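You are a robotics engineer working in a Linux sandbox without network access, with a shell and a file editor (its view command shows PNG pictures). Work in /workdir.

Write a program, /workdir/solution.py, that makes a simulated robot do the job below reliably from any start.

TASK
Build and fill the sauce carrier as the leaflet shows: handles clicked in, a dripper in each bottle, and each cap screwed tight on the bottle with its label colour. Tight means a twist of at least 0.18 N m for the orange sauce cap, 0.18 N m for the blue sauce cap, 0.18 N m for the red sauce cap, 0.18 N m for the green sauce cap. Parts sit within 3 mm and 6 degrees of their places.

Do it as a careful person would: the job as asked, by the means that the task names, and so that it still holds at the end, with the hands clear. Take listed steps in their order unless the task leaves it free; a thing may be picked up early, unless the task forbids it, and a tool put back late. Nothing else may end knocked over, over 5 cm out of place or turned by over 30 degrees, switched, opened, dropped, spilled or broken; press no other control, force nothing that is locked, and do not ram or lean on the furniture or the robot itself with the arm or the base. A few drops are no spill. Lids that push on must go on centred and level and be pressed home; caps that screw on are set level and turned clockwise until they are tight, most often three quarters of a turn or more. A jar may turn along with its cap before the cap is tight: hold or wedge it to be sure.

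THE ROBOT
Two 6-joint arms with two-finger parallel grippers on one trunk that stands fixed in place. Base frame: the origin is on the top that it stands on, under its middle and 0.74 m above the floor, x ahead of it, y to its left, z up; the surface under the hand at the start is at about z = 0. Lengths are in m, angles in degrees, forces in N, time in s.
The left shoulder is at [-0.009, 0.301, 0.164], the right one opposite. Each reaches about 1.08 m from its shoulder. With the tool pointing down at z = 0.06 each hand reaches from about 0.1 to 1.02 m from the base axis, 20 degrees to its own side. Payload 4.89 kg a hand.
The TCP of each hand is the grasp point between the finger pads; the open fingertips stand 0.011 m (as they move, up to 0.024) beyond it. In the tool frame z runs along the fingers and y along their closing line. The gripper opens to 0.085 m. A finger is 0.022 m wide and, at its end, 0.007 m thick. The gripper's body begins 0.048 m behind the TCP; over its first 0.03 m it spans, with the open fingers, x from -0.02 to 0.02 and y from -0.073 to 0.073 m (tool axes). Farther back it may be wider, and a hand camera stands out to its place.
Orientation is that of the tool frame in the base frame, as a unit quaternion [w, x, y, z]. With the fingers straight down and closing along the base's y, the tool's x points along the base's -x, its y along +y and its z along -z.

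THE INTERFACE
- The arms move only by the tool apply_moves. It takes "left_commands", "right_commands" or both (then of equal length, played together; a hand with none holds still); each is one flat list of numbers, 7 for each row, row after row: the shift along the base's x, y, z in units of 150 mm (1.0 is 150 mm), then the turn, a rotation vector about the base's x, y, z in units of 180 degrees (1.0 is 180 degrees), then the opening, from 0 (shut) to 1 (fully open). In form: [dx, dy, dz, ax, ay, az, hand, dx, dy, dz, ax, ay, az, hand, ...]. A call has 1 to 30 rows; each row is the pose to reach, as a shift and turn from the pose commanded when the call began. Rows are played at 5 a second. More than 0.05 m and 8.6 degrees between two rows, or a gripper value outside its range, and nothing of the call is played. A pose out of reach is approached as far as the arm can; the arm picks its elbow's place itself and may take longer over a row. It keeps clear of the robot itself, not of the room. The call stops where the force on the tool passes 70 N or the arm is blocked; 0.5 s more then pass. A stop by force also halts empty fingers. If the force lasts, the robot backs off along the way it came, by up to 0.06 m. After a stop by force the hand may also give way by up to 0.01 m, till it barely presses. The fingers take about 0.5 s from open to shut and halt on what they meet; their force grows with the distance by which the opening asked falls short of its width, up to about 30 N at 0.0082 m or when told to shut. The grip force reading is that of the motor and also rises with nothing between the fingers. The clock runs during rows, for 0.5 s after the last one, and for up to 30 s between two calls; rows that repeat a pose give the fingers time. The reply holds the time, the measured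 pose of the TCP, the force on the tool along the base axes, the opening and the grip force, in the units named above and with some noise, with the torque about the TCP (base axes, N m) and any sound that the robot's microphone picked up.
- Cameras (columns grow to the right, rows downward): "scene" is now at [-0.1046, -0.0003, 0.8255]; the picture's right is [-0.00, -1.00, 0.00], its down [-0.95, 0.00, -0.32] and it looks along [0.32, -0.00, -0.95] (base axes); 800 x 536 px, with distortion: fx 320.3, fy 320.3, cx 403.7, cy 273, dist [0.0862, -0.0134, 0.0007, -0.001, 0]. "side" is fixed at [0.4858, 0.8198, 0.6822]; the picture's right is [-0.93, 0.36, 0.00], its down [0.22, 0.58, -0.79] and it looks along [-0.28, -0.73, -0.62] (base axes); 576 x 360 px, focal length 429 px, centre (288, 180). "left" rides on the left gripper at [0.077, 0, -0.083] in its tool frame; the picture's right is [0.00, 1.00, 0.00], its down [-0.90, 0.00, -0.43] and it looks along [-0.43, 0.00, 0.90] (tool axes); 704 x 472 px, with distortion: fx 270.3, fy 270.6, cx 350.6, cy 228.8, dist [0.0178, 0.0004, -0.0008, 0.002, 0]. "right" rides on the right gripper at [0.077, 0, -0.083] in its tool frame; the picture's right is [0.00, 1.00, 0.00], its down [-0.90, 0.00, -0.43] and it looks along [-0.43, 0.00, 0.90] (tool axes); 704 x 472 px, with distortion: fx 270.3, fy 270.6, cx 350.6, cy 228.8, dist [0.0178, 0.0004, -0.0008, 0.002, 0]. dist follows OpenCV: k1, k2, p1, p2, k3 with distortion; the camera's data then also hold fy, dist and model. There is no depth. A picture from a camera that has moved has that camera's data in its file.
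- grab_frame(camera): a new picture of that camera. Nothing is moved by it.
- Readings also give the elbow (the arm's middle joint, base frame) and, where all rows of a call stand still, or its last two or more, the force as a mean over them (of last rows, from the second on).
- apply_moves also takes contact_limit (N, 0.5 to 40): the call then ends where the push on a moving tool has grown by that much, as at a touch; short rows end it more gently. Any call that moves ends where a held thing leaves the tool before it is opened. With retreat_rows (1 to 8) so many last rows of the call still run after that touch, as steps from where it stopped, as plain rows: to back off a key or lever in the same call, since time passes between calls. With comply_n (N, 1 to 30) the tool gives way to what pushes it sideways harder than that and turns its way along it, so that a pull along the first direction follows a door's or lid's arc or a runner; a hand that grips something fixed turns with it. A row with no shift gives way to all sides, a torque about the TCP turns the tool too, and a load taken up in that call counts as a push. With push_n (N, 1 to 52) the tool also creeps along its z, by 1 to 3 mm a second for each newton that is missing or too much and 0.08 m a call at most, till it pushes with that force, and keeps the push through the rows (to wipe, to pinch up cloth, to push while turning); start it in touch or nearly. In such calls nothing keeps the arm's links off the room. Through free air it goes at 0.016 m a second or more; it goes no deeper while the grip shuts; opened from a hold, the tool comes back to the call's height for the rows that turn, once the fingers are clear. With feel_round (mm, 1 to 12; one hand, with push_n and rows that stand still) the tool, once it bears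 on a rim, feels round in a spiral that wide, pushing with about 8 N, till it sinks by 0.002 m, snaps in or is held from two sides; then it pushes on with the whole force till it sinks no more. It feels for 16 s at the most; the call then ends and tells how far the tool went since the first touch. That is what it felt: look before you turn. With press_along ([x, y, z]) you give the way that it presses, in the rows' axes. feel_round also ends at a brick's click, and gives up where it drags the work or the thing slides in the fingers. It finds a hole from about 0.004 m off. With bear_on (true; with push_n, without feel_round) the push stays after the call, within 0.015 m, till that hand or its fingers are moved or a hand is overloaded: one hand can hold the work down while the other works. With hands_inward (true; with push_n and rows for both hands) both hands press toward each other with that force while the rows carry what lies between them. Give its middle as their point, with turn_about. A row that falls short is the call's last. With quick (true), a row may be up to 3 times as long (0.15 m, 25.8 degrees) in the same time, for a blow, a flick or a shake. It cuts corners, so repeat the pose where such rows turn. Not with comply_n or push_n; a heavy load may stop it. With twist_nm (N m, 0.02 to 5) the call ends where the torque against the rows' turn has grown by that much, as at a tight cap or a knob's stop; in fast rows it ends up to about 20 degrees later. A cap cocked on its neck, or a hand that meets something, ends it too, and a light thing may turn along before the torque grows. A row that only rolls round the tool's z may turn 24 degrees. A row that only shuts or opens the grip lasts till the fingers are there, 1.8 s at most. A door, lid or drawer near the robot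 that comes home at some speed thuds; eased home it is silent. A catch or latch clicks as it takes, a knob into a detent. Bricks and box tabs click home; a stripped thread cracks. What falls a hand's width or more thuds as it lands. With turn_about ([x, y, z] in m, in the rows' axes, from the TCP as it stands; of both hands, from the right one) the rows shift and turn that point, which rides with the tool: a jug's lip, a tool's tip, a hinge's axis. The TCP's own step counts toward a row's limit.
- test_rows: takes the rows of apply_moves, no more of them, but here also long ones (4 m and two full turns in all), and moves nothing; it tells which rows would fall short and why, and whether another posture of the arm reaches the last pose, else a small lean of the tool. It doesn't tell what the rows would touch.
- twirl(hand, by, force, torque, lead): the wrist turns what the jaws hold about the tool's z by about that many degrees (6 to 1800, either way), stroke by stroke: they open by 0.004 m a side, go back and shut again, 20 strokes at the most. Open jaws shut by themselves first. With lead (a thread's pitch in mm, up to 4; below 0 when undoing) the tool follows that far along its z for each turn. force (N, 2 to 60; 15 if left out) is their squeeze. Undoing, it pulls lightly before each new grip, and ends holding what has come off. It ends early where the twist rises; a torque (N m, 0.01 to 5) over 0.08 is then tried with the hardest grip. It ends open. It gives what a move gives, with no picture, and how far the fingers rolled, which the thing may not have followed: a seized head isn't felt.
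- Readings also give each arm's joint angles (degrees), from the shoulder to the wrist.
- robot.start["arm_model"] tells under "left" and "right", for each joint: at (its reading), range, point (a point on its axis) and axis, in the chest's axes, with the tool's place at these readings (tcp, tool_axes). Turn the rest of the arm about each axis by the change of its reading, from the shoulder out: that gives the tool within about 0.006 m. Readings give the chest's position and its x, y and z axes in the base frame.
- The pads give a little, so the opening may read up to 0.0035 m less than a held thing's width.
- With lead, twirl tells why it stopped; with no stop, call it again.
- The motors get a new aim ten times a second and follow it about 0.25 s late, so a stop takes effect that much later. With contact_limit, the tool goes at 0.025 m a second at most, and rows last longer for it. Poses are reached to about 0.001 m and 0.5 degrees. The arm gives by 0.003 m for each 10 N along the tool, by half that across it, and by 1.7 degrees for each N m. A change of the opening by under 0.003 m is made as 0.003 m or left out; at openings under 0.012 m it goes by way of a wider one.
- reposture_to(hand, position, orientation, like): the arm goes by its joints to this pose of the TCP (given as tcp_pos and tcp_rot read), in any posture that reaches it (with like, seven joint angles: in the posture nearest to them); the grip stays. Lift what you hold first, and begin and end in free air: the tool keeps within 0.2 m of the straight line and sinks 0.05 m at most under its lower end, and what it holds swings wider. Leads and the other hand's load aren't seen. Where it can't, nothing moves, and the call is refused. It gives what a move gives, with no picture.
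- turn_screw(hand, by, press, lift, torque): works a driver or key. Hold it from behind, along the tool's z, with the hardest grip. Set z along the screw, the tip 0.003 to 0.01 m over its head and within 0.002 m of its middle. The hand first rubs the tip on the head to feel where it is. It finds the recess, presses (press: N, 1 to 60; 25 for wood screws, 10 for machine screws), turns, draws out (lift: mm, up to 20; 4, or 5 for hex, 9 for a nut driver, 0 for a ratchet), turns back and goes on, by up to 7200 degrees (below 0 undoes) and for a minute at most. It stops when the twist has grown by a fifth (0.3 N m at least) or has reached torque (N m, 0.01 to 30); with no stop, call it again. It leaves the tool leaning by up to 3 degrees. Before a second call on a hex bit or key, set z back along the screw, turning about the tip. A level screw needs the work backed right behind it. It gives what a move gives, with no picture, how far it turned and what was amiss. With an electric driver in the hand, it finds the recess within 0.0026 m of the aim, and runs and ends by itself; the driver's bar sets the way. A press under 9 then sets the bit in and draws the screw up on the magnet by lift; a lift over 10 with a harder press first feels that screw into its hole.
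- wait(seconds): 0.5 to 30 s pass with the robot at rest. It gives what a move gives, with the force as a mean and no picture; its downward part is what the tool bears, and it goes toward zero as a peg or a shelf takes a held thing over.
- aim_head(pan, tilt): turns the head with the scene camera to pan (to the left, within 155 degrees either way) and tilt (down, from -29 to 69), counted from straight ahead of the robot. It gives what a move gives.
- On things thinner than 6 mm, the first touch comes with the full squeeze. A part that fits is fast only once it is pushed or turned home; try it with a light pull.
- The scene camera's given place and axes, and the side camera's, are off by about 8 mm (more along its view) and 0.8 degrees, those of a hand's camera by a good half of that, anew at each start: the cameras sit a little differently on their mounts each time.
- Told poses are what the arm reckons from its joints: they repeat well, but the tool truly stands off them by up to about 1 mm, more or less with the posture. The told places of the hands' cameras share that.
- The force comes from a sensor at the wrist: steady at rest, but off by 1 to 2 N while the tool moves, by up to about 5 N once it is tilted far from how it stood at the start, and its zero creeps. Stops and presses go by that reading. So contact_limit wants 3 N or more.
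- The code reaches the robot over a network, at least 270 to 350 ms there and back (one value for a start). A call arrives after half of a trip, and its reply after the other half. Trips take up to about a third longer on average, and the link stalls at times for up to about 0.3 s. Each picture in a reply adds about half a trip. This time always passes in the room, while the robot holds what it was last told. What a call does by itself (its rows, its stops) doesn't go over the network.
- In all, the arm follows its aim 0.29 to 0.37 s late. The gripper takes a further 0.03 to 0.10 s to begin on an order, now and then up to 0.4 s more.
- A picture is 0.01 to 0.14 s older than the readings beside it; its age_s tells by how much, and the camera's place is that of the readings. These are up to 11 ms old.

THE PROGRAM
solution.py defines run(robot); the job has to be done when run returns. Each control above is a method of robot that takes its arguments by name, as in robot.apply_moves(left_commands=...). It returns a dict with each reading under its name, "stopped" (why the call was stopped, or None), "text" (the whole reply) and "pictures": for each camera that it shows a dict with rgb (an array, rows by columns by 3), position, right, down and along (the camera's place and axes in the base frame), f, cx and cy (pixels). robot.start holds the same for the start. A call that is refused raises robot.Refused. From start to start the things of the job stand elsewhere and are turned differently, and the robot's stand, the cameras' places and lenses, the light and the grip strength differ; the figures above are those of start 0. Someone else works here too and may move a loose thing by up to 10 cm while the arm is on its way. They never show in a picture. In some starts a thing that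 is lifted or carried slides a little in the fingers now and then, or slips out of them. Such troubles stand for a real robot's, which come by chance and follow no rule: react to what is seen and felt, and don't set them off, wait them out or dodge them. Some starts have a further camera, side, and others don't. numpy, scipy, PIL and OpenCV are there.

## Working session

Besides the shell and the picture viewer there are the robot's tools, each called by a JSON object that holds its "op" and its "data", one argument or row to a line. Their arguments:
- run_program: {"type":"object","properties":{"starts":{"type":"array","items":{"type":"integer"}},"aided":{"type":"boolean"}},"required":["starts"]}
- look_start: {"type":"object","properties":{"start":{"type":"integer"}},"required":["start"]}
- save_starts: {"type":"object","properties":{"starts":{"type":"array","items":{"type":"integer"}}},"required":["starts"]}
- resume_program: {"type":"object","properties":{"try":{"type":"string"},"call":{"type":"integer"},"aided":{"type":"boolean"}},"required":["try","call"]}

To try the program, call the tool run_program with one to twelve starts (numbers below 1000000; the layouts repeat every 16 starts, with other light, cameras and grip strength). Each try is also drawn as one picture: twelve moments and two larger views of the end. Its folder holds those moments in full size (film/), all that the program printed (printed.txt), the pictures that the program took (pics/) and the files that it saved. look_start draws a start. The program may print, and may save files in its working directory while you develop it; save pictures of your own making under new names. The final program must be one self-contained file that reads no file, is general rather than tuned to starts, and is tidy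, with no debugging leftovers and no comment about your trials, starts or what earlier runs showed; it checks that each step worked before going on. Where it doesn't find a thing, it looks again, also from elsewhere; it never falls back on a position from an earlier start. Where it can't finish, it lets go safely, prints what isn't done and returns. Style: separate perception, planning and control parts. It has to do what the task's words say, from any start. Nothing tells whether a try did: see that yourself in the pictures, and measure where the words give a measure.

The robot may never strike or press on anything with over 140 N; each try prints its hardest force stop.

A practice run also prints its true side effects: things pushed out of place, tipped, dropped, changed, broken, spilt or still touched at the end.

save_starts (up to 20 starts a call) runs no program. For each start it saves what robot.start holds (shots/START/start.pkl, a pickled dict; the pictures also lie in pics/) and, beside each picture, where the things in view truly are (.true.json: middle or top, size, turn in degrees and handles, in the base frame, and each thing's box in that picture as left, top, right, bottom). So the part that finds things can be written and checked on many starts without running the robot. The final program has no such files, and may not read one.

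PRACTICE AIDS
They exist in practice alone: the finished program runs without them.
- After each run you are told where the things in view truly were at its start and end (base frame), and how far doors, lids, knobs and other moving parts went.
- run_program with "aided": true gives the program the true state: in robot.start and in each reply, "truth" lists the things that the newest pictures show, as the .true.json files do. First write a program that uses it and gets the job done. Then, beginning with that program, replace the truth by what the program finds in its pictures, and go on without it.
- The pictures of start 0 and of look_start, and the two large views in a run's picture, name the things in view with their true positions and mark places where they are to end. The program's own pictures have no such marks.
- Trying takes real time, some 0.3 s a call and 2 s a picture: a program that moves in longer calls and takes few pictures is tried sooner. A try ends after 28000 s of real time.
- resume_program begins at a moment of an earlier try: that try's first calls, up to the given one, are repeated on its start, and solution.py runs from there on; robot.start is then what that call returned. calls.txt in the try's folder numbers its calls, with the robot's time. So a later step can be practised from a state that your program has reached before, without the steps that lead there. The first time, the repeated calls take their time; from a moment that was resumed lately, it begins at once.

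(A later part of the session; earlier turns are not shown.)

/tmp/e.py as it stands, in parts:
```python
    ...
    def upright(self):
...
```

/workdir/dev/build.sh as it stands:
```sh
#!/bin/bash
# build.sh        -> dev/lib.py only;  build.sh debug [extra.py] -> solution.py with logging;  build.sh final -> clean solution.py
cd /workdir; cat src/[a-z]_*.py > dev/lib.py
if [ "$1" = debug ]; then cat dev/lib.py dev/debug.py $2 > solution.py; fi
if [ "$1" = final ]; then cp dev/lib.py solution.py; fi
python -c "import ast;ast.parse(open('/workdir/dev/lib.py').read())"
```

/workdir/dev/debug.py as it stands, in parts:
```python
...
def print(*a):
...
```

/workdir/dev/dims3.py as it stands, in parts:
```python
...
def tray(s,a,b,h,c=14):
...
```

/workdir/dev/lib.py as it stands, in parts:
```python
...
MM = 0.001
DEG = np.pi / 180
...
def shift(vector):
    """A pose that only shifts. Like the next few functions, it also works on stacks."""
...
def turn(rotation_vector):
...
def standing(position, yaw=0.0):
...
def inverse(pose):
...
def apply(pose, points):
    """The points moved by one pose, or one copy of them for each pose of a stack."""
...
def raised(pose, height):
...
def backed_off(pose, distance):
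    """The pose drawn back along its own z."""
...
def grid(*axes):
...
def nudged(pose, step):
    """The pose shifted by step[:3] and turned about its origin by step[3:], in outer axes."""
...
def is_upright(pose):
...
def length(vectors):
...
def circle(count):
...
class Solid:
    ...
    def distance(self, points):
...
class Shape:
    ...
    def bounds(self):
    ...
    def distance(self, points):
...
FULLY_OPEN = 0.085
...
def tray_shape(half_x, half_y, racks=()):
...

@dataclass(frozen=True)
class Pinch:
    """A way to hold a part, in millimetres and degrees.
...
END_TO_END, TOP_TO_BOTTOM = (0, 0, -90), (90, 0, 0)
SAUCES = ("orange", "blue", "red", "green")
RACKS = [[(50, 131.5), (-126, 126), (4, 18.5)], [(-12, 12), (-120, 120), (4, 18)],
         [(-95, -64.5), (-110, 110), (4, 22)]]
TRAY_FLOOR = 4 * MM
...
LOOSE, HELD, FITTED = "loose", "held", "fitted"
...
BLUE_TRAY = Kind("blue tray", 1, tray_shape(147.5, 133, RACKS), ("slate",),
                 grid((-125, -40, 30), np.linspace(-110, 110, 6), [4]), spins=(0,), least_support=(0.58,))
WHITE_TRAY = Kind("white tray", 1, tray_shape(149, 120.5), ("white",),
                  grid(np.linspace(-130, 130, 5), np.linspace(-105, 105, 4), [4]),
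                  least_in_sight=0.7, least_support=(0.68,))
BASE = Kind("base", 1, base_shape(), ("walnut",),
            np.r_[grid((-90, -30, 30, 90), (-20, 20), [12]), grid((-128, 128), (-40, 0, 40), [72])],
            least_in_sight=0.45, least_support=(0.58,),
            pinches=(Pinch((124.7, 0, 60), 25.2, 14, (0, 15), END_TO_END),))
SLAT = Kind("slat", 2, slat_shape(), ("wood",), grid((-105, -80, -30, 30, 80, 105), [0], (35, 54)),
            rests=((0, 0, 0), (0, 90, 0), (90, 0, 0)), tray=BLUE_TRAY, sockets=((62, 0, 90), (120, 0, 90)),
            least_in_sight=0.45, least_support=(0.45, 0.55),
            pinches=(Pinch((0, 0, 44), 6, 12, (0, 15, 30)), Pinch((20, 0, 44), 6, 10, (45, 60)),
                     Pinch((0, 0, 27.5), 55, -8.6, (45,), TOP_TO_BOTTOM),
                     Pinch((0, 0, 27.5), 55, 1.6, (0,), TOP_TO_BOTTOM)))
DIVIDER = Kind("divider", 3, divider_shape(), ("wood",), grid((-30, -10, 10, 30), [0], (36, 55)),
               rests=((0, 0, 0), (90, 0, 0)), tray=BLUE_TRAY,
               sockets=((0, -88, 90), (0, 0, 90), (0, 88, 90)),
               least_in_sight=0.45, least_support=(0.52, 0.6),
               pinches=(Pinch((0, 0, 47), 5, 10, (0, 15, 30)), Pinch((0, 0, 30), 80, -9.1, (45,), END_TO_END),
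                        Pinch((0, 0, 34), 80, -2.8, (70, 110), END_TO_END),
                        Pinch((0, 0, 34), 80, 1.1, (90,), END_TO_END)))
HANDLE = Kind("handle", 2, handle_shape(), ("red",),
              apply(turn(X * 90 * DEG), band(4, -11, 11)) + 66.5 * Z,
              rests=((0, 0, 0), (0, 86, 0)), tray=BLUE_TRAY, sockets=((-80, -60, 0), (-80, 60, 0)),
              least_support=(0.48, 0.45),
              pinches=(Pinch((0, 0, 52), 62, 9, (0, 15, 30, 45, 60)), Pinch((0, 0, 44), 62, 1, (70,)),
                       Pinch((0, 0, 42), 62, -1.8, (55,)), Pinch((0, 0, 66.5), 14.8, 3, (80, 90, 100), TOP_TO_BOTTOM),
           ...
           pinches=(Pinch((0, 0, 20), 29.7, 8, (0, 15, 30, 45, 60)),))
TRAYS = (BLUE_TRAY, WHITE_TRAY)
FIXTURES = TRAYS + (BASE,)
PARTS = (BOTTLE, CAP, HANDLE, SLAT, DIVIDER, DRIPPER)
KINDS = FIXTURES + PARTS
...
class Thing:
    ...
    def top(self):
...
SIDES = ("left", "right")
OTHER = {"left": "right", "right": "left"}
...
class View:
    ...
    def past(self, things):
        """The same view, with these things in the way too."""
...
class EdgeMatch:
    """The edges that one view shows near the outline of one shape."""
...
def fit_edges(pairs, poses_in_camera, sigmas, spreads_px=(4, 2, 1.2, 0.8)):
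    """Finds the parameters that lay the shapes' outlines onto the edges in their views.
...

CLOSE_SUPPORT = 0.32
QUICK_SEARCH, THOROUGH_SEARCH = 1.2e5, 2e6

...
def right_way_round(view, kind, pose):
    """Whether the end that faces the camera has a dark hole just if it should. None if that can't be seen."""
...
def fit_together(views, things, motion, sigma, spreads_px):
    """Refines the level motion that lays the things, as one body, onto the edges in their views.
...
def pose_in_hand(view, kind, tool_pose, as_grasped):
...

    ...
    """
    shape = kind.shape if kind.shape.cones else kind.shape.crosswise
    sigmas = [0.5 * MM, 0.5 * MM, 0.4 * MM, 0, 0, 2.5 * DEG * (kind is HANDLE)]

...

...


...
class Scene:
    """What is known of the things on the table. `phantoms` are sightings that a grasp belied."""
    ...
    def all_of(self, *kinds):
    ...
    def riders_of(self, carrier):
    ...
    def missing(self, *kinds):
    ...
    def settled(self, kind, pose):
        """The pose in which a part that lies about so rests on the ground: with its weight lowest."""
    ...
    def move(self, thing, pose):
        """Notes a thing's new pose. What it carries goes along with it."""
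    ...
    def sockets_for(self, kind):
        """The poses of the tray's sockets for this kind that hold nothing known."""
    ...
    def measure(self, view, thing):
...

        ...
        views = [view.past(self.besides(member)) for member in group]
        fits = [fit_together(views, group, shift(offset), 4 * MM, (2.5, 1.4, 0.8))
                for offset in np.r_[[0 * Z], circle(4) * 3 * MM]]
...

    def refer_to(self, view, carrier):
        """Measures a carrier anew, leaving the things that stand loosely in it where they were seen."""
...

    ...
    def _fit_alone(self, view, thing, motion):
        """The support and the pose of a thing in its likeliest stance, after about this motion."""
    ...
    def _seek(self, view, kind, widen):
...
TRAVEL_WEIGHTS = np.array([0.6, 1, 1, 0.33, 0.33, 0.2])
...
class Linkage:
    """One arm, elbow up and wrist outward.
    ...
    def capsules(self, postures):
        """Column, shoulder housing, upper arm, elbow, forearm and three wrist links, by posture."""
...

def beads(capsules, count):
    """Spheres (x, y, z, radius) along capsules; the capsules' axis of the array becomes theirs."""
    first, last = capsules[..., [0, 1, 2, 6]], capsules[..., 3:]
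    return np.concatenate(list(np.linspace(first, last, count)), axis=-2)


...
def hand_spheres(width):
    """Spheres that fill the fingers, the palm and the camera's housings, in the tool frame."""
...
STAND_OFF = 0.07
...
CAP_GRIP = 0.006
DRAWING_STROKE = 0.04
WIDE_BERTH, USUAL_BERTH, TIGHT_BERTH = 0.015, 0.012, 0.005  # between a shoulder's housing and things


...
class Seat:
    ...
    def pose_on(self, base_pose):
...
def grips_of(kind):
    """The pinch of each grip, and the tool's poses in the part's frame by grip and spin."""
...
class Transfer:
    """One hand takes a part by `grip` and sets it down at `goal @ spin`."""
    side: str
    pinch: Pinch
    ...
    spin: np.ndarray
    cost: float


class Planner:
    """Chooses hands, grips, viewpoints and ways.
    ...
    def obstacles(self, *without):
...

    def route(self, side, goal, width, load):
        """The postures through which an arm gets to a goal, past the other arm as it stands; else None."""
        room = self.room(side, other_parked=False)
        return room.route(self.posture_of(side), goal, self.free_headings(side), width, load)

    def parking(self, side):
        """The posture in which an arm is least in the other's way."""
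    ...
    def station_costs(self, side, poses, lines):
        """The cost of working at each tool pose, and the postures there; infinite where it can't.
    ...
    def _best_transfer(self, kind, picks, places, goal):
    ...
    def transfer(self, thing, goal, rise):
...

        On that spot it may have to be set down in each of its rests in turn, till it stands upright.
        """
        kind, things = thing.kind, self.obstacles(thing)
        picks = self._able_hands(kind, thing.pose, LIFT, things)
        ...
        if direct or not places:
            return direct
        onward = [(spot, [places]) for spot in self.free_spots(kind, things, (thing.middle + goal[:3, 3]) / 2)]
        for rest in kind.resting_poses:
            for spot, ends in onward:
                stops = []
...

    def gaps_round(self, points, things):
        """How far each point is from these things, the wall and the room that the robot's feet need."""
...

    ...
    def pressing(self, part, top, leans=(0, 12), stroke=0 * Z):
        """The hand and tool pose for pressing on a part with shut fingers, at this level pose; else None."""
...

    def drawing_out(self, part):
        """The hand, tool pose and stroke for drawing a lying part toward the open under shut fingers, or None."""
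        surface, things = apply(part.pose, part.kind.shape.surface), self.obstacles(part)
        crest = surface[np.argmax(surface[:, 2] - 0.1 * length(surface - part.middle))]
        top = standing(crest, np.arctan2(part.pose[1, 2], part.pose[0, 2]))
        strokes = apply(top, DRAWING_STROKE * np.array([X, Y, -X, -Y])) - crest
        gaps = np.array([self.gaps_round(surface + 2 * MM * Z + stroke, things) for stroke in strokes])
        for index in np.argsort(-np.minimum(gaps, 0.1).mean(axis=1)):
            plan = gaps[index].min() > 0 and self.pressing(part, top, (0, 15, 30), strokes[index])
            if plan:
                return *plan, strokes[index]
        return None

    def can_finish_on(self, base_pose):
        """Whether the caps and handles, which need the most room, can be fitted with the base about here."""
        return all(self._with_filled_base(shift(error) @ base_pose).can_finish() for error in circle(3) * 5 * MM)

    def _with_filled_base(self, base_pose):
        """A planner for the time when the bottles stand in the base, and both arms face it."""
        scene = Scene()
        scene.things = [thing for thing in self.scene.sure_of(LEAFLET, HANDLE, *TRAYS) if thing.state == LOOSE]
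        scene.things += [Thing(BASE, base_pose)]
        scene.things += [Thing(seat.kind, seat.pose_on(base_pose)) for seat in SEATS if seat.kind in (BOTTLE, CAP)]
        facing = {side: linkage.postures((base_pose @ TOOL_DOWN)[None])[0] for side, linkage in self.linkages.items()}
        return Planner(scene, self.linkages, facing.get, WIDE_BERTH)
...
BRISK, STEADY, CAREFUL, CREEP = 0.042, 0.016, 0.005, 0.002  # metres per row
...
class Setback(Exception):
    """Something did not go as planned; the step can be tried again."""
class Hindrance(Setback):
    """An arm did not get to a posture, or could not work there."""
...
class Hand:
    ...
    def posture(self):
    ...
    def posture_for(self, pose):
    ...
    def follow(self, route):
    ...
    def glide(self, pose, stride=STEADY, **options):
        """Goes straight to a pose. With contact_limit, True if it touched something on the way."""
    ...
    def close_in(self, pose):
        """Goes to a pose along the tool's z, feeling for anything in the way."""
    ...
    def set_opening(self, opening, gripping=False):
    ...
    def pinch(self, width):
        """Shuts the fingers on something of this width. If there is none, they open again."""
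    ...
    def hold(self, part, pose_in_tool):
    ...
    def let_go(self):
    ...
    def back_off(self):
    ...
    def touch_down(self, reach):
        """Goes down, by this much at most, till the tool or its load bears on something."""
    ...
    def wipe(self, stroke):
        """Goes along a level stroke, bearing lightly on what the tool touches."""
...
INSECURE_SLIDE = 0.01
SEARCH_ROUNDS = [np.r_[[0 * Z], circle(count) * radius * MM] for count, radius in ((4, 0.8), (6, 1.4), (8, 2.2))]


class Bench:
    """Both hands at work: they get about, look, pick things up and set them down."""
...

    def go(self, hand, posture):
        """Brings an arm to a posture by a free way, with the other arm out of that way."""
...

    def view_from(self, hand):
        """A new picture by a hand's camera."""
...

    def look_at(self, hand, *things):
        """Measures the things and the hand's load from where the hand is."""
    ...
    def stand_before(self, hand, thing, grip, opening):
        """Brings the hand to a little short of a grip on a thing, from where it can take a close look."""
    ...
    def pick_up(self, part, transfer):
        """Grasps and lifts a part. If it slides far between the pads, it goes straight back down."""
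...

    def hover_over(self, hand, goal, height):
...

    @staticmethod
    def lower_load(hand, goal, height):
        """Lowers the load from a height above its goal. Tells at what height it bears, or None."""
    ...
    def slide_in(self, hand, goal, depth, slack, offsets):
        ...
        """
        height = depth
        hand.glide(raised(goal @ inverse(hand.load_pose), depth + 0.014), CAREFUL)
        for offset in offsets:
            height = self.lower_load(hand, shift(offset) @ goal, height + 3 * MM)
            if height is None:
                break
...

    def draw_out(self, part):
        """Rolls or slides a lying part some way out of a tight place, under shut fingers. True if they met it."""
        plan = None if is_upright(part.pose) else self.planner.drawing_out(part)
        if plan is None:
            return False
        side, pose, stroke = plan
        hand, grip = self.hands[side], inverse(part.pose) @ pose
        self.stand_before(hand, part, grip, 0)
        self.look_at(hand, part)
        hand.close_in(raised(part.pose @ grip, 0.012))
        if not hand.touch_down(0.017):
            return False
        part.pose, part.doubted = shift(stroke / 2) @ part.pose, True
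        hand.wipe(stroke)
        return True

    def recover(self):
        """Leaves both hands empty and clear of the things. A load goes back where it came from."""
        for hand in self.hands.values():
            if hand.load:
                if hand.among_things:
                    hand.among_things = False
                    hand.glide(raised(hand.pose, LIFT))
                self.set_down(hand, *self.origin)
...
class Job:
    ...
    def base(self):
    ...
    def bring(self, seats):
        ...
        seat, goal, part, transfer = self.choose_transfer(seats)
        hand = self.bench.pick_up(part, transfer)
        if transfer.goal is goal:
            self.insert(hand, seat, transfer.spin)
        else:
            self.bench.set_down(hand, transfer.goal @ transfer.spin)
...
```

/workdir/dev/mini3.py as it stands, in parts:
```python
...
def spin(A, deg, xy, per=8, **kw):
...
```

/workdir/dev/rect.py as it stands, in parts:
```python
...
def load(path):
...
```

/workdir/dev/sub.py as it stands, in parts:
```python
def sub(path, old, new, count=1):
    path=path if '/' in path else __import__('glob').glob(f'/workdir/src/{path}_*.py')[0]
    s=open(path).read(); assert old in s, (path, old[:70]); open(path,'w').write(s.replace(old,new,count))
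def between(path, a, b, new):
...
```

```bash
cd /workdir; dev/build.sh final; cp -r src /tmp/src_before_handover; cat > dev/tmp.py <<'E'
from sub import *
sub('i','''        height = depth
        hand.glide(raised(goal @ inverse(hand.load_pose), depth + 0.014), CAREFUL)
        for offset in offsets:
            height = self.lower_load(hand, shift(offset) @ goal, height + 3 * MM)
''','''        height = depth
        hand.glide(raised(goal @ inverse(hand.load_pose), depth + 0.014), CAREFUL)
        for trial in trial_poses(hand.load.kind, goal, hand.pose, offsets):
            height = self.lower_load(hand, trial, height + 3 * MM)
''')
sub('i','''SEARCH_ROUNDS = [np.r_[[0 * Z], circle(count) * radius * MM] for count, radius in ((4, 0.8), (6, 1.4), (8, 2.2))]
''','')
sub('g','''@dataclass
class Transfer:''','''def trial_poses(kind, goal, tool_pose, offsets):
    """Where to try a part whose goal is a little unsure. A slat swings about the end that the camera sees."""
    if kind is not SLAT:
        return shift(offsets) @ goal
    seen_end = np.sign(goal[:3, 0] @ tool_pose[:3, 0]) * kind.shape.bounds.high[0]
    offsets = offsets * [1, 1.7, 0]
    return goal @ standing(offsets, -offsets[:, 1] / seen_end)


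@dataclass
class Transfer:''')
sub('g','''DRAWING_STROKE = 0.04
''','''DRAWING_STROKE = 0.04
SEARCH_ROUNDS = [np.r_[[0 * Z], circle(count) * radius * MM] for count, radius in ((4, 0.8), (6, 1.4), (8, 2.2))]
''')
between('e','''        fits = [fit_together(views, group, shift(offset), 4 * MM''','''    def refer_to''','''        for offsets, penalty in (NEAR_OFFSETS, 0), (FAR_OFFSETS, 0.2):
            fits = [fit_together(views, group, shift(offset), 4 * MM, (2.5, 1.4, 0.8)) for offset in offsets]
            support, motion = max(fits, key=lambda fit: fit[0] - 10 * length(apply(fit[1], thing.middle) - thing.middle))
            own_support, own_pose = self._fit_alone(view, thing, motion)
            if thing is not whole and whole.kind not in TRAYS:
                support = own_support
            least_support = min(CLOSE_SUPPORT, 0.6 * thing.kind.least_support[0] if is_upright(own_pose) else 1)
            if support - penalty >= least_support and right_way_round(view, thing.kind, own_pose) is not False:
                self.move(whole, motion @ whole.pose)
                self.move(thing, own_pose if is_upright(own_pose) else self.settled(thing.kind, own_pose))
                thing.doubted = False
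                return True
            if whole.kind is not BASE:
                break
        thing.doubted = thing.state == LOOSE and not self.riders_of(thing)
        return False

''')
sub('e','''QUICK_SEARCH, THOROUGH''','''NEAR_OFFSETS = np.r_[[0 * Z], circle(4) * 3 * MM]
FAR_OFFSETS = np.r_[circle(8) * 8 * MM, circle(14) * 14 * MM]
QUICK_SEARCH, THOROUGH''')
E
cd dev; python tmp.py; cd ..; dev/build.sh; cat dev/t_133.py; cat dev/t_rack.py; ls runs/014_start3 runs/040_start133
```

```text
from util import *
import sys
d=pickle.load(open('/workdir/shots/133/start.pkl','rb'))
M=measure_mount([Picture(d['pictures']['left'])]); print('mount',difference(M,NOMINAL_MOUNT)/U)
p=pickle.load(open(f'/workdir/runs/{sys.argv[1]}_start133/probe.pkl','rb'))
class R: start=d
h=Hand(R,p['readings'],'left'); h.mount=M
print('told',difference(inverse(h.pose)@told_camera_pose(p['left'][0]),NOMINAL_MOUNT)/U)
view=View(Picture(p['left'][0]),h.pose@M,((hand_shape(h.width),h.pose),))
T=[t for t in true_things(p['left'][1],False) if t.kind in (BASE,SLAT)]
base,s1,s2=T; base.pose=standing([.32,.116,0],-20.6*DEG)
s1.pose=LEAFLET_STEPS[0][0].pose_on(base.pose); s1.carrier=base; s1.state=FITTED; s2.state=HELD
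P0=base.pose
for dx in np.arange(-9,9.1,1.5):
    sc=Scene(); sc.things=T; sc.move(base,P0@shift(X*dx*MM))
    views=[view.past(sc.besides(m)) for m in (base,s1)]
    sup=support_of([EdgeMatch(v,t.kind.shape,t.pose,1.2) for v,t in zip(views,(base,s1))])
    ok=sc.measure(view,base); print(dx,round(sup,2),ok,(difference(inverse(P0)@base.pose,np.eye(4))/U)[[0,1,5]])
sc.move(base,P0)
a=overlay(view.past([s2]),[(BASE.shape,base.pose),(SLAT.shape,s1.pose)],3,(160,0,420,200))
save('a',a)
# close-ups of racked parts: chosen lean vs truth
from util import *
import re
out=[]
for d in sorted(glob.glob('/workdir/runs/02[0256]_start*'))[int(sys.argv[1])::2]:
    run=d.split('/')[-1]; L={l['n']:l for l in looks(run)}
    for m in re.finditer(r'^(\d+) \d+ +closeup \w+ < (slat|divider|handle) \[ *([-\d.]+) +([-\d.]+).*loose.*tilt(\d+)',open(d+'/log.txt').read(),re.M):
        l=L.get(int(m[1]))
        if not l or not l['file'] or (m[5]=='0' and run[:3]!='026' and m[2]!='handle'): continue
        sc,P=planner_of(l); v=view_of(l); t=min(sc.all_of(KN[m[2]]),key=lambda t:length(t.pose[:2,3]*1000-[float(m[3]),float(m[4])]))
        if not t.carrier or t.carrier.kind not in TRAYS: continue
        ok=sc.measure(v,t); x=min((x for x in l['truth'] if m[2] in x['name']),key=lambda x:length(x['centre']-t.middle))
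        e=(x['centre']-t.middle)*1000; lean=np.arccos(min(t.pose[2,2],1))/DEG; out.append(e)
        if lean>1 or int(m[5]) or not ok or abs(e[1])>1.5: print(run[1:],m[1],m[2],ok,'true',m[5],'est',round(lean),e.round(1)[:2],end=' | ',flush=True)
print(len(out),np.std(out,axis=0))
runs/014_start3:
calls.txt
film.png
printed.txt
solution.py
views.pkl

runs/040_start133:
calls.txt
film
film.png
pics
printed.txt
probe.pkl
solution.py
```

```bash
cd /workdir; diff -r /tmp/src_before_handover src | grep -c '^[<>]'; dev/build.sh; python dev/lint.py; cd dev; python t_133.py 040; cat > tmp2.py <<'E'
from util import *
import lib
out=[]
for s in range(0,16,2):
    try: truth,V=dataset(s)
    except Exception as e: print(s,e); continue
    sc=Scene()
    for v in V:
        if sc.missing(BLUE_TRAY): sc._seek(v,BLUE_TRAY,0)
    if sc.missing(BLUE_TRAY): continue
    tr=sc.all_of(BLUE_TRAY)[0]; TT=true_things(truth)
    for v in V:
        v=v.past([t for t in TT if t.kind in (SLAT,DIVIDER,HANDLE)])
        if length(v.eye-tr.middle)<.45 and EdgeMatch(v,BLUE_TRAY.shape,tr.pose,1).in_sight>.5: out.append((v,BLUE_TRAY.shape,tr.pose))
    if len(out)>24: break
print(len(out))
def zz(c): return lambda p: np.outer(c(p),Z)
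def xx(c): return lambda p: np.outer(c(p),X)
e=lambda a,b: np.abs(a-b)<1e-3
dimfit(out,{'top_slat':zz(lambda p:e(p[:,2],18.5)),'top_div':zz(lambda p:e(p[:,2],18)),'top_h':zz(lambda p:e(p[:,2],22)),
 'x50':xx(lambda p:e(p[:,0],50)),'x131':xx(lambda p:e(p[:,0],131.5)),'x12':xx(lambda p:e(p[:,0],12)),'x-12':xx(lambda p:e(p[:,0],-12)),'y126':coord(1,126),'y120':coord(1,120)})
E
timeout 500 python tmp2.py
```

```text
47
long 1137 121 support, motion = max(fits, key=lambda fit: fit[0] - 10 * le
2575 lines
mount [  2.6    6.48 -12.37   0.12   0.08   0.55]
told [-2.2   0.02  0.93  0.12  0.11 -0.09]
-9.0 0.18 True [-7.29 -1.78 -0.75]
-7.5 0.33 True [-0.79 -2.01 -0.61]
-6.0 0.08 True [-0.79 -2.01 -0.61]
-4.5 0.12 True [-0.79 -2.02 -0.59]
-3.0 0.16 True [-0.79 -2.02 -0.6 ]
-1.5 0.45 True [-0.8  -2.03 -0.59]
0.0 0.38 True [-0.79 -2.03 -0.6 ]
1.5 0.11 True [-0.79 -2.03 -0.6 ]
3.0 0.14 True [-0.79 -2.03 -0.6 ]
4.5 0.18 True [-0.8  -2.02 -0.59]
6.0 0.17 True [-0.79 -1.99 -0.61]
7.5 0.2 True [-0.79 -2.   -0.59]
9.0 0.1 True [-0.79 -2.01 -0.6 ]
4 [Errno 2] No such file or directory: '/workdir/runs/014_start4/views.pkl'
6 [Errno 2] No such file or directory: '/workdir/runs/014_start6/views.pkl'
10 [Errno 2] No such file or directory: '/workdir/runs/014_start10/views.pkl'
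12 [Errno 2] No such file or directory: '/workdir/runs/014_start12/views.pkl'
12
top_slat:-3.63(0.18)  top_div:-2.38(0.33)  top_h:-1.94(0.16)  x50:+0.81(0.04)  x131:+0.97(0.34)  x12:+0.27(0.05)  x-12:+0.17(0.05)  y126:+0.40(0.08)  y120:+1.37(0.15)
```

```bash
cd /workdir; cp /tmp/src_before_handover/e_finding.py src/e_finding.py; cat > dev/tmp.py <<'E'
from sub import *
sub('e','''        fits = [fit_together(views, group, shift(offset), 4 * MM, (2.5, 1.4, 0.8))
                for offset in np.r_[[0 * Z], circle(4) * 3 * MM]]
''','''        fits = [fit_together(views, group, shift(offset), 4 * MM, (2.5, 1.4, 0.8)) for offset in NEAR_OFFSETS]
        if whole.kind is BASE and max(support for support, _ in fits) < SURE_SUPPORT:
            fits += [fit_together(views, group, shift(offset), 4 * MM, (2.5, 1.4, 0.8)) for offset in FAR_OFFSETS]
''')
sub('e','''CLOSE_SUPPORT = 0.32
''','''CLOSE_SUPPORT, SURE_SUPPORT = 0.32, 0.42
NEAR_OFFSETS = np.r_[[0 * Z], circle(4) * 3 * MM]
FAR_OFFSETS = np.r_[circle(8) * 8 * MM, circle(14) * 14 * MM]
''')
E
cd dev; python tmp.py; cd ..; dev/build.sh; cd dev; sed -i 's/np.arange(-9,9.1,1.5)/np.arange(-16,16.1,4)/' t_133.py; python t_133.py 040; grep -h "closeup.*< base" ../runs/035_start*/log.txt | sed 's/.*sup\([0-9.]*\).*/\1/' | sort | awk '{a[NR]=$1} END{print NR,a[1],a[int(NR*.02)],a[int(NR*.1)],a[int(NR/2)]}'
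cat > tmp2.py <<'E'
from util import *
import lib,os
new=[[(50,132),(-126,126),(4,16)],[(-12,12),(-120,120),(4,16)],[(-96,-64),(-110,110),(4,20)]]
new2=[[(50,132),(-126,126),(4,16)],[(-12,12),(-120,120),(4,16)],[(-95,-64.5),(-110,110),(4,22)]]
shapes={'old':BLUE_TRAY.shape,'new':tray_shape(147.5,133,new),'new2':tray_shape(147.5,133,new2)}
res={k:[] for k in shapes}; obs=[]
for s in range(16):
    if not os.path.exists(f'/workdir/runs/014_start{s}/views.pkl'): continue
    truth,V=dataset(s); TT=true_things(truth)
    D=[t for t in TT if t.kind is DIVIDER]; S=[t for t in TT if t.kind is SLAT]
    if len(D)<3 or len(S)<2: continue
    c=np.mean([t.middle for t in D],axis=0)*[1,1,0]; d=np.mean([t.middle for t in S],axis=0)-c
    P=standing(c,np.arctan2(d[1],d[0]))
    for v in V:
        v=v.past([t for t in TT if t.kind in (SLAT,DIVIDER,HANDLE)])
        if length(v.eye-c)<.5 and EdgeMatch(v,BLUE_TRAY.shape,P,1).in_sight>.5:
            for k,sh in shapes.items():
                st=fit_edges([(v,sh)],lambda step:[inverse(v.pose)@nudged(P,step)],[5*MM,5*MM,0,0,0,3*DEG],(2.5,1.4,.8))
                res[k].append(np.r_[(st/U)[[0,1,5]],EdgeMatch(v,sh,nudged(P,st),1).support])
                if k=='new': obs.append((v,sh,nudged(P,st)))
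for k,r in res.items(): print(k,len(r),np.mean(r,axis=0),np.std(r,axis=0))
def zz(c): return lambda p: np.outer(c(p),Z)
def xx(c): return lambda p: np.outer(c(p),X)
e=lambda a,b: np.abs(a-b)<1e-3
dimfit(obs,{'top_slat':zz(lambda p:e(p[:,2],16)&(p[:,0]>20)),'top_div':zz(lambda p:e(p[:,2],16)&(p[:,0]<20)),'top_h':zz(lambda p:e(p[:,2],20)),
 'x50':xx(lambda p:e(p[:,0],50)),'x132':xx(lambda p:e(p[:,0],132)),'x12':xx(lambda p:e(p[:,0],12)),'x-12':xx(lambda p:e(p[:,0],-12)),'x-96':xx(lambda p:e(p[:,0],-96)),'x-64':xx(lambda p:e(p[:,0],-64)),'y126':coord(1,126),'y120':coord(1,120),'y110':coord(1,110)})
E
timeout 500 python tmp2.py
```

```text
mount [  2.6    6.48 -12.37   0.12   0.08   0.55]
told [-2.2   0.02  0.93  0.12  0.11 -0.09]
-16.0 0.03 True [-0.79 -2.02 -0.62]
-12.0 0.26 True [-0.79 -2.01 -0.61]
-8.0 0.32 True [-0.79 -2.   -0.61]
-4.0 0.15 True [-0.79 -2.02 -0.59]
0.0 0.38 True [-0.79 -2.03 -0.6 ]
4.0 0.15 True [-0.79 -2.01 -0.61]
8.0 0.18 True [-0.79 -2.01 -0.6 ]
12.0 0.08 True [-0.79 -2.01 -0.6 ]
16.0 0.08 True [-0.79 -1.99 -0.61]
365 0.02 0.58 0.66 0.77
old 18 [-0.01  0.28  0.01  0.77] [0.5  1.29 0.08 0.03]
new 18 [-0.2   0.51  0.02  0.77] [0.5  0.72 0.09 0.04]
new2 18 [0.02 0.51 0.02 0.79] [0.5  0.76 0.09 0.04]
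top_slat:-0.69(0.15)  top_div:+0.19(0.27)  top_h:-0.02(0.17)  x50:+0.70(0.04)  x132:+0.22(0.30)  x12:+0.32(0.04)  x-12:+0.27(0.04)  x-96:+1.08(0.08)  x-64:-0.65(0.03)  y126:+0.26(0.06)  y120:+1.19(0.12)  y110:+0.17(0.09)
```

```bash
cd /workdir; cat > dev/tmp.py <<'E'
from sub import *
sub('c','''RACKS = [[(50, 131.5), (-126, 126), (4, 18.5)], [(-12, 12), (-120, 120), (4, 18)],
         [(-95, -64.5), (-110, 110), (4, 22)]]''','''RACKS = [[(50.4, 132), (-126, 126), (4, 16)], [(-12, 12), (-121, 121), (4, 16)],
         [(-95, -64.5), (-110, 110), (4, 20)]]''')
between('c','''            rests=((0, 0, 0), (0, 90, 0), (90, 0, 0)), tray=BLUE_TRAY''','''DIVIDER = Kind''','''            rests=((0, 0, 0), (90, 0, 0)), tray=BLUE_TRAY, sockets=((62, 0, 90), (120, 0, 90)),
            least_in_sight=0.45, least_support=(0.45, 0.55),
            pinches=(Pinch((0, 0, 44), 6, 12, (0, 15, 30)),
                     *(Pinch((0, 0, 27.5), 55, 1.2, (0,), (roll, 0, 0), aside)
                       for aside in (76, 104) for roll in (90, -90))))
''')
between('c','''               pinches=(Pinch((0, 0, 47), 5, 10''','''HANDLE = Kind''','''               pinches=(Pinch((0, 0, 47), 5, 10, (0, 15, 30)), Pinch((0, 0, 34), 80, 0.7, (90,), END_TO_END),
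                        Pinch((0, 0, 34), 80, -3.2, (70, 110), END_TO_END)))
''')
sub('c','''TRAYS = (BLUE_TRAY, WHITE_TRAY)
''','''TRAYS = (BLUE_TRAY, WHITE_TRAY)
PLATES = (SLAT, DIVIDER)
''')
# in-hand
sub('e','''    shape = kind.shape if kind.shape.cones else kind.shape.crosswise
''','''    by_its_faces = kind in PLATES and abs(as_grasped[1, 1]) > 0.9
    shape = kind.shape.crosswise if by_its_faces else kind.shape
''')
# linkage spheres
sub('f','''

def beads(capsules, count):''','''
    def spheres(self, pose, width):
        """Spheres (x, y, z, radius) that fill the arm and its hand, with the tool at this pose."""
        hand, arm = hand_spheres(round(width, 3)), self.capsules(self.postures(pose[None]))[0]
        return np.r_[np.c_[apply(pose, hand[:, :3]), hand[:, 3]], beads(arm, 12)]


def beads(capsules, count):''')
# planner
sub('g','''    """One hand takes a part by `grip` and sets it down at `goal @ spin`."""
''','''    """One hand takes a part by `grip` and brings it to `goal @ spin`. The other may take it `onward` from there."""
''')
sub('g','''    cost: float

''','''    cost: float
    onward: "Transfer" = None

''')
sub('g','''    def route(self, side, goal, width, load):
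        """The postures through which an arm gets to a goal, past the other arm as it stands; else None."""
        room = self.room(side, other_parked=False)
''','''    def route(self, side, goal, width, load, other_load):
        """The postures through which an arm gets to a goal, past the other arm and its load; else None."""
        room = self.room(side, other_parked=False)
        room.things += [other_load] if other_load else []
''')
sub('g','''        On that spot it may have to be set down in each of its rests in turn, till it stands upright.
''','''        On that spot it may have to be set down in each of its rests in turn, till it stands upright.
        A lying plate is stood up by passing it from one hand to the other.
''')
sub('g','''            return direct
        onward = [''','''            return direct
        if kind in PLATES and not is_upright(thing.pose):
            return self._handover(kind, things, picks, places, goal)
        onward = [''')
sub('g','''    def gaps_round(self''','''    def _handover(self, kind, things, picks, places, goal):
        """The transfer of a plate to a meeting of the hands between the shoulders, and on to its goal; else None."""
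        grips = grips_of(kind)[1]
        between = np.mean([linkage.shoulder for linkage in self.linkages.values()], axis=0) * Y
        lines = [(things, FULLY_OPEN, lambda poses, share: backed_off(poses, share * STAND_OFF))]
        for x, y, z, roll in grid((0.33, 0.4), (0, 0.1, -0.1), (0.25, 0.31), (45, -45)):
            meeting = shift(between + [x, y, z]) @ turn(X * roll * DEG) @ shift(-kind.shape.middle)
            holds = {side: self.station_costs(side, meeting @ grips.reshape(-1, 4, 4), lines) for side in SIDES}
            holds = {side: (costs.reshape(grips.shape[:2]), postures.reshape(*grips.shape[:2], 6))
                     for side, (costs, postures) in holds.items()}
            giver, taker = SIDES if roll > 0 else SIDES[::-1]
            first = self._best_transfer(kind, picks, {giver: holds[giver]}, meeting)
            second = self._best_transfer(kind, {taker: holds[taker]}, places, goal)
            if first and second:
                one = self.linkages[giver].spheres(meeting @ first.spin @ first.grip, first.pinch.opening)
                other = self.linkages[taker].spheres(meeting @ second.grip, second.pinch.opening)
                if np.min(cdist(one[:, :3], other[:, :3]) - np.add.outer(one[:, 3], other[:, 3])) > USUAL_BERTH:
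                    first.onward = second
                    return first
        return None

    def gaps_round(self''')
between('g','''    def drawing_out(self''','''    def can_finish_on''','''    def drawing_out(self, part):
        """The hand, tool pose and stroke for moving a lying part toward the open with shut fingers, or None.

        They push a plate by an edge, and roll or drag other things by their top.
        """
        surface, things = apply(part.pose, part.kind.shape.surface), self.obstacles(part)
        crest = surface[np.argmax(surface[:, 2] - 0.1 * length(surface - part.middle))]
        heading = np.arctan2(part.pose[1, 2], part.pose[0, 2])
        ways = apply(turn(heading * Z), [X, Y, -X, -Y])
        strokes = DRAWING_STROKE * ways
        gaps = np.array([self.gaps_round(surface + 2 * MM * Z + stroke, things) for stroke in strokes])
        for index in np.argsort(-np.minimum(gaps, 0.1).mean(axis=1)):
            spot, leans = crest, (0, 15, 30)
            if part.kind in PLATES:
                behind = (surface - part.middle) @ ways[index]
                edge = surface[behind < behind.min() + 2 * MM].mean(axis=0)
                spot, leans = edge - 0.014 * ways[index], (0,)
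                strokes[index] += 0.014 * ways[index]
            plan = gaps[index].min() > 0 and self.pressing(part, standing(spot, heading), leans, strokes[index])
            if plan:
                return *plan, strokes[index]
        return None

''')
between('i','''    def go(self, hand, posture):''','''    def view_from''','''    def move(self, hand, posture):
        """Brings an arm to a posture by a free way past the other arm."""
        route = self.planner.route(hand.side, posture, max(hand.width, hand.opening), hand.load_points,
                                   self.hands[OTHER[hand.side]].load)
        if route is None:
            raise Hindrance(hand.side, posture, "has no free way")
        hand.follow(route)

    def go(self, hand, posture):
        """Parks the other arm, and brings this one to a posture."""
        other = self.hands[OTHER[hand.side]]
        for arm, goal in (other, self.planner.parking(other.side)), (hand, posture):
            if length((goal - arm.posture) * TRAVEL_WEIGHTS) > (0.03 if arm is other else 0.002):
                self.move(arm, goal)

''')
sub('i','''    @staticmethod
    def lower_load''','''    def hand_over(self, giver, transfer):
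        """Brings the load to where the other hand takes it. Gives that hand."""
        part, onward, taker = giver.load, transfer.onward, self.hands[transfer.onward.side]
        self.hover_over(giver, transfer.goal @ transfer.spin, 0)
        grip = part.pose @ inverse(transfer.spin) @ onward.grip
        taker.set_opening(onward.pinch.opening)
        self.move(taker, taker.posture_for(backed_off(grip, STAND_OFF)))
        taker.close_in(grip)
        if not taker.pinch(onward.pinch.width * MM):
            taker.back_off()
            raise Setback(f"the other hand did not close on the {part.kind.name}")
        giver.let_go()
        taker.hold(part, inverse(onward.grip))
        self.origin = next(((socket, tray) for tray in self.scene.all_of(part.kind.tray)
                            for socket in self.scene.sockets_for(part.kind)), self.origin)
        giver.back_off()
        return taker

    @staticmethod
    def lower_load''')
between('i','''    def draw_out(self, part):''','''    def recover(self)''','''    def draw_out(self, part):
        """Moves a lying part some way out of a tight place with shut fingers. True if they met it."""
        plan = None if is_upright(part.pose) else self.planner.drawing_out(part)
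        if plan is None:
            return False
        side, pose, stroke = plan
        hand, grip = self.hands[side], inverse(part.pose) @ pose
        self.stand_before(hand, part, grip, 0)
        self.look_at(hand, part)
        if part.kind in PLATES:
            hand.close_in(part.pose @ grip)
            hand.glide(shift(stroke) @ hand.pose, CAREFUL, contact_limit=6)
            stroke = hand.pose[:3, 3] - (part.pose @ grip)[:3, 3]
        else:
            hand.close_in(raised(part.pose @ grip, 0.012))
            if not hand.touch_down(0.017):
                return False
            hand.wipe(stroke)
            stroke = stroke / 2
        part.pose, part.doubted = shift(stroke) @ part.pose, True
        return True

''')
sub('i','''        hand = self.bench.pick_up(part, transfer)
''','''        hand = self.bench.pick_up(part, transfer)
        if transfer.onward:
            hand, transfer = self.bench.hand_over(hand, transfer), transfer.onward
''')
E
cd dev; python tmp.py; cd ..; dev/build.sh; python dev/lint.py; cat dev/t_plan.py
```

```text
2647 lines
from util import *
Y0=[0,.15,.6,.15,0,.15,.55,.15,.25,.55,.5,.15,.35,.15,.15,.25]
def true_scene(s):
    S=Scene(); x0=0 if s in (0,2,4,10) else .05; y0=Y0[s]
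    truth=json.load(open(f'/workdir/shots/{s}/pics/000_scene.true.json'))
    truth=truth if isinstance(truth,list) else truth['things']
    S.things=true_things(truth)+[Thing(LEAFLET,shift([.455+x0,y0,0])),Thing(BLUE_TRAY,shift([.285+x0,y0+.3,0])),Thing(WHITE_TRAY,shift([.285+x0,y0-.285,0]))]
    for t in S.things:
        if getattr(t,'tilt',0)>5:
            yaw={0:134,2:-101,4:18}[s]*DEG
            t.pose=standing(np.r_[t.middle[:2],S.floor_at(t.middle[None])],yaw)@t.kind.resting_poses[1]
    bc={0:(.191,-.316,.004),2:(.18,.215,.004),3:(.225,-.17,.004),8:(.112,.017,0),9:(.217,.228,.004),14:(.141,-.137,0)}.get(s,(.14,y0-.33 if y0<.4 else 0.02,0))
    S.things.append(Thing(CAP,shift(bc),sauce='blue'))
    return S
if __name__=='__main__':
  for s in map(int,sys.argv[1:]):
    S=true_scene(s); L={'left':Linkage([.06,.42,.164]),'right':Linkage([.06,-.42,.164])}
    Q={k:np.array([0,.36,.42,0,0,0.]) for k in L}; P=Planner(S,L,Q.get); base=S.all_of(BASE)[0]; t00=time.time()
    ok=P.can_finish_on(base.pose); print('start',s,'can finish',ok,round(time.time()-t00,1),end=' ')
    if not ok:
        tr=P.base_shift(base); print(tr and (tr.side,difference(tr.goal,base.pose)/U),round(time.time()-t00,1),end='')
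        if tr: base.pose=tr.goal
    print(); out=[]
    def go(side,pose,w,load=np.zeros((0,3))):
        Q[OTHER[side]]=P.parking(OTHER[side]); q=L[side].postures(pose[None])[0]
        r=P.route(side,q,w,load); Q[side]=q; return 'X' if r is None else len(r)
    for step in LEAFLET_STEPS:
        todo=P.in_order(step,base)
        while todo:
            t0=time.time()
            for seat,t in ((seat,t) for seat in todo for t in S.things if seat.takes(t)):
                goal=seat.pose_on(base.pose); tr=P.transfer(t,goal,seat.depth*MM+HOVER)
                if tr: break
            else: out.append(f'!!NO PLAN {[str(x) for x in todo]}'); break
            a=go(tr.side,backed_off(t.pose@tr.grip,STAND_OFF),tr.pinch.width*MM+FINGER_PLAY); Q[tr.side]=L[tr.side].postures(raised(t.pose@tr.grip,LIFT)[None])[0]
            t.state=HELD; direct=tr.goal is goal
            b=go(tr.side,raised(tr.goal@tr.spin@tr.grip,seat.depth*MM+HOVER if direct else LIFT),tr.pinch.width*MM,apply(inverse(tr.grip),t.kind.shape.corners[::max(1,len(t.kind.shape.corners)//50)]))
            t.pose=tr.goal@tr.spin; t.state=FITTED if direct else LOOSE; Q[tr.side]=L[tr.side].postures(backed_off(t.pose@tr.grip,STAND_OFF)[None])[0]
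            if direct: todo.remove(seat)
            lean=np.arccos(np.clip(-tr.grip[2,2],-1,1))/DEG
            out.append(f"{seat.sauce[:1]}{seat.kind.name[:2]}:{tr.side[0].upper()}{'' if lean<1 else round(lean)}{'' if direct else '>RELAY'+str(tr.goal[:2,3])}({a}{b})")
    print('  ',' '.join(out),round(time.time()-t00))
```

```bash
cd /workdir; sed -i 's/r=P.route(side,q,w,load)/r=P.route(side,q,w,load,None)/' dev/t_plan.py; cat > dev/t_flat.py <<'E'
from t_plan import *
rng=np.random.default_rng(int(sys.argv[1]))
for it in range(int(sys.argv[2])):
    s=int(rng.integers(16)); S=true_scene(s); L={'left':Linkage([.06,.42,.164]),'right':Linkage([.06,-.42,.164])} if rng.random()<0 else None
    d=pickle.load(open(f'/workdir/shots/{s}/start.pkl','rb')); L={a:Linkage(np.add(d['arm_model'][a]['point'][0],d['chest position'])) for a in SIDES}
    Q={k:np.array([0,.36,.42,0,0,0.]) for k in L}; P=Planner(S,L,Q.get); base=S.all_of(BASE)[0]; tray=S.all_of(BLUE_TRAY)[0]
    kind=PLATES[it%2]; seats=LEAFLET_STEPS[it%2]
    if kind is DIVIDER:
        for t,se in zip(S.all_of(SLAT),LEAFLET_STEPS[0]): t.pose=se.pose_on(base.pose); t.state=FITTED
    parts=[S.all_of(kind)[i] for i in rng.permutation(kind.count)]; t=parts[0]
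    n=int(rng.integers(kind.count))
    for o,se in list(zip(parts[1:],seats))[:n]: o.pose=se.pose_on(base.pose); o.state=FITTED
    seat=seats[n]; home=t.pose
    for _ in range(50):
        sg=rng.choice([-1,1])
        t.pose=S.settled(kind,raised(home,.016)@shift([rng.normal()*.003,-sg*rng.uniform(-.005,.008),0])@turn(Z*rng.normal()*3*DEG)@turn(X*sg*90*DEG))
        if not any(o.distance(apply(t.pose,kind.shape.surface)).min()<0 for o in S.things if o is not t and o.kind not in TRAYS): break
    t0=time.time(); loc=apply(inverse(tray.pose),t.middle)*1000
    print(s,kind.name,'n',n,loc.round()[:2],'tilt',round(np.arcsin(abs(t.pose[2,2]))/DEG),end=': ')
    for k in range(4):
        for P.housing_berth in USUAL_BERTH,TIGHT_BERTH:
            tr=P.transfer(t,seat.pose_on(base.pose),seat.depth*MM+HOVER)
            if tr: break
        if tr: break
        dr=P.drawing_out(t)
        if not dr: print('NO PUSH',end=' '); break
        print('push',(dr[2]*1000).round()[:2],end=' '); t.pose=S.settled(kind,shift(dr[2]*.9)@t.pose)
    if tr:
        o=tr.onward; a,b=tr.side,o.side; Q[b]=P.parking(b)
        Q[a]=L[a].postures(raised(t.pose@tr.grip,LIFT)[None])[0]; t.state=HELD
        q=L[a].postures((tr.goal@tr.spin@tr.grip)[None])[0]; r1=P.route(a,q,tr.pinch.width*MM,apply(inverse(tr.grip),kind.shape.extremes),None); Q[a]=q; t.pose=tr.goal
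        q=L[b].postures(backed_off(tr.goal@o.grip,STAND_OFF)[None])[0]; r2=P.route(b,q,o.pinch.opening,np.zeros((0,3)),t); Q[b]=L[b].postures((tr.goal@o.grip)[None])[0]
        Q[a]=L[a].postures(backed_off(tr.goal@tr.spin@tr.grip,STAND_OFF)[None])[0]; r3=P.route(a,P.parking(a),tr.pinch.opening,np.zeros((0,3)),t)
        print(a,'aside',tr.pinch.aside,'bite',tr.pinch.bite,(apply(tr.goal,kind.shape.middle)*1000).round(),'routes',[r is not None and len(r) for r in (r1,r2,r3)],end=' ')
    else: print('FAIL',end=' ')
    print(round(time.time()-t0))
E
cd dev; (timeout 500 python t_flat.py 1 16 > /tmp/f1.txt 2>&1 &) ; timeout 500 python t_flat.py 2 16; sleep 5; cat /tmp/f1.txt
```

```text
13 slat n 0 [36. -2.] tilt 0: push [-54.   2.] NO PUSH FAIL 0
3 divider n 2 [28. 90.] tilt 0: left aside 0.0 bite 0.7 [330.  -0. 250.] routes [1, 2, 2] 1
14 slat n 0 [35. -2.] tilt 0: push [  2. -54.] push [-2. 54.] push [  2. -54.] push [-2. 54.] FAIL 1
14 divider n 2 [26.  5.] tilt 0: left aside 0.0 bite 0.7 [330.   0. 250.] routes [1, 2, 2] 1
8 slat n 1 [96.  4.] tilt 0: left aside 76 bite 1.2 [330.  -0. 250.] routes [2, 2, 2] 1
13 divider n 0 [-30. -93.] tilt 12: left aside 0.0 bite -3.2 [330.   0. 250.] routes [1, 2, 1] 1
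4 slat n 1 [87.  3.] tilt 0: left aside 76 bite 1.2 [330.  -0. 250.] routes [2, 1, 2] 1
7 divider n 1 [26.  2.] tilt 0: left aside 0.0 bite 0.7 [330.  -0. 250.] routes [1, 2, 2] 1
12 slat n 1 [88. -3.] tilt 0: left aside 76 bite 1.2 [330.  -0. 250.] routes [2, 2, 1] 1
8 divider n 1 [-32. -86.] tilt 14: left aside 0.0 bite -3.2 [330.  -0. 250.] routes [2, 2, 1] 1
1 slat n 0 [39. -2.] tilt 0: push [ 2. 54.] left aside 104 bite 1.2 [330.  -0. 250.] routes [2, 2, 2] 1
7 divider n 0 [-29.  83.] tilt 16: left aside 0.0 bite -3.2 [330.  -0. 250.] routes [2, 2, 1] 1
0 slat n 0 [98.  1.] tilt 0: push [ 1. 54.] left aside 104 bite 1.2 [330.  -0. 250.] routes [2, 1, 2] 1
5 divider n 2 [ 27. -83.] tilt 0: left aside 0.0 bite 0.7 [330.   0. 250.] routes [1, 2, 2] 1
7 slat n 1 [89. -3.] tilt 0: left aside 76 bite 1.2 [330.  -0. 250.] routes [2, 2, 1] 1
2 divider n 0 [31.  4.] tilt 0: push [-54.  -2.] NO PUSH FAIL 3
```

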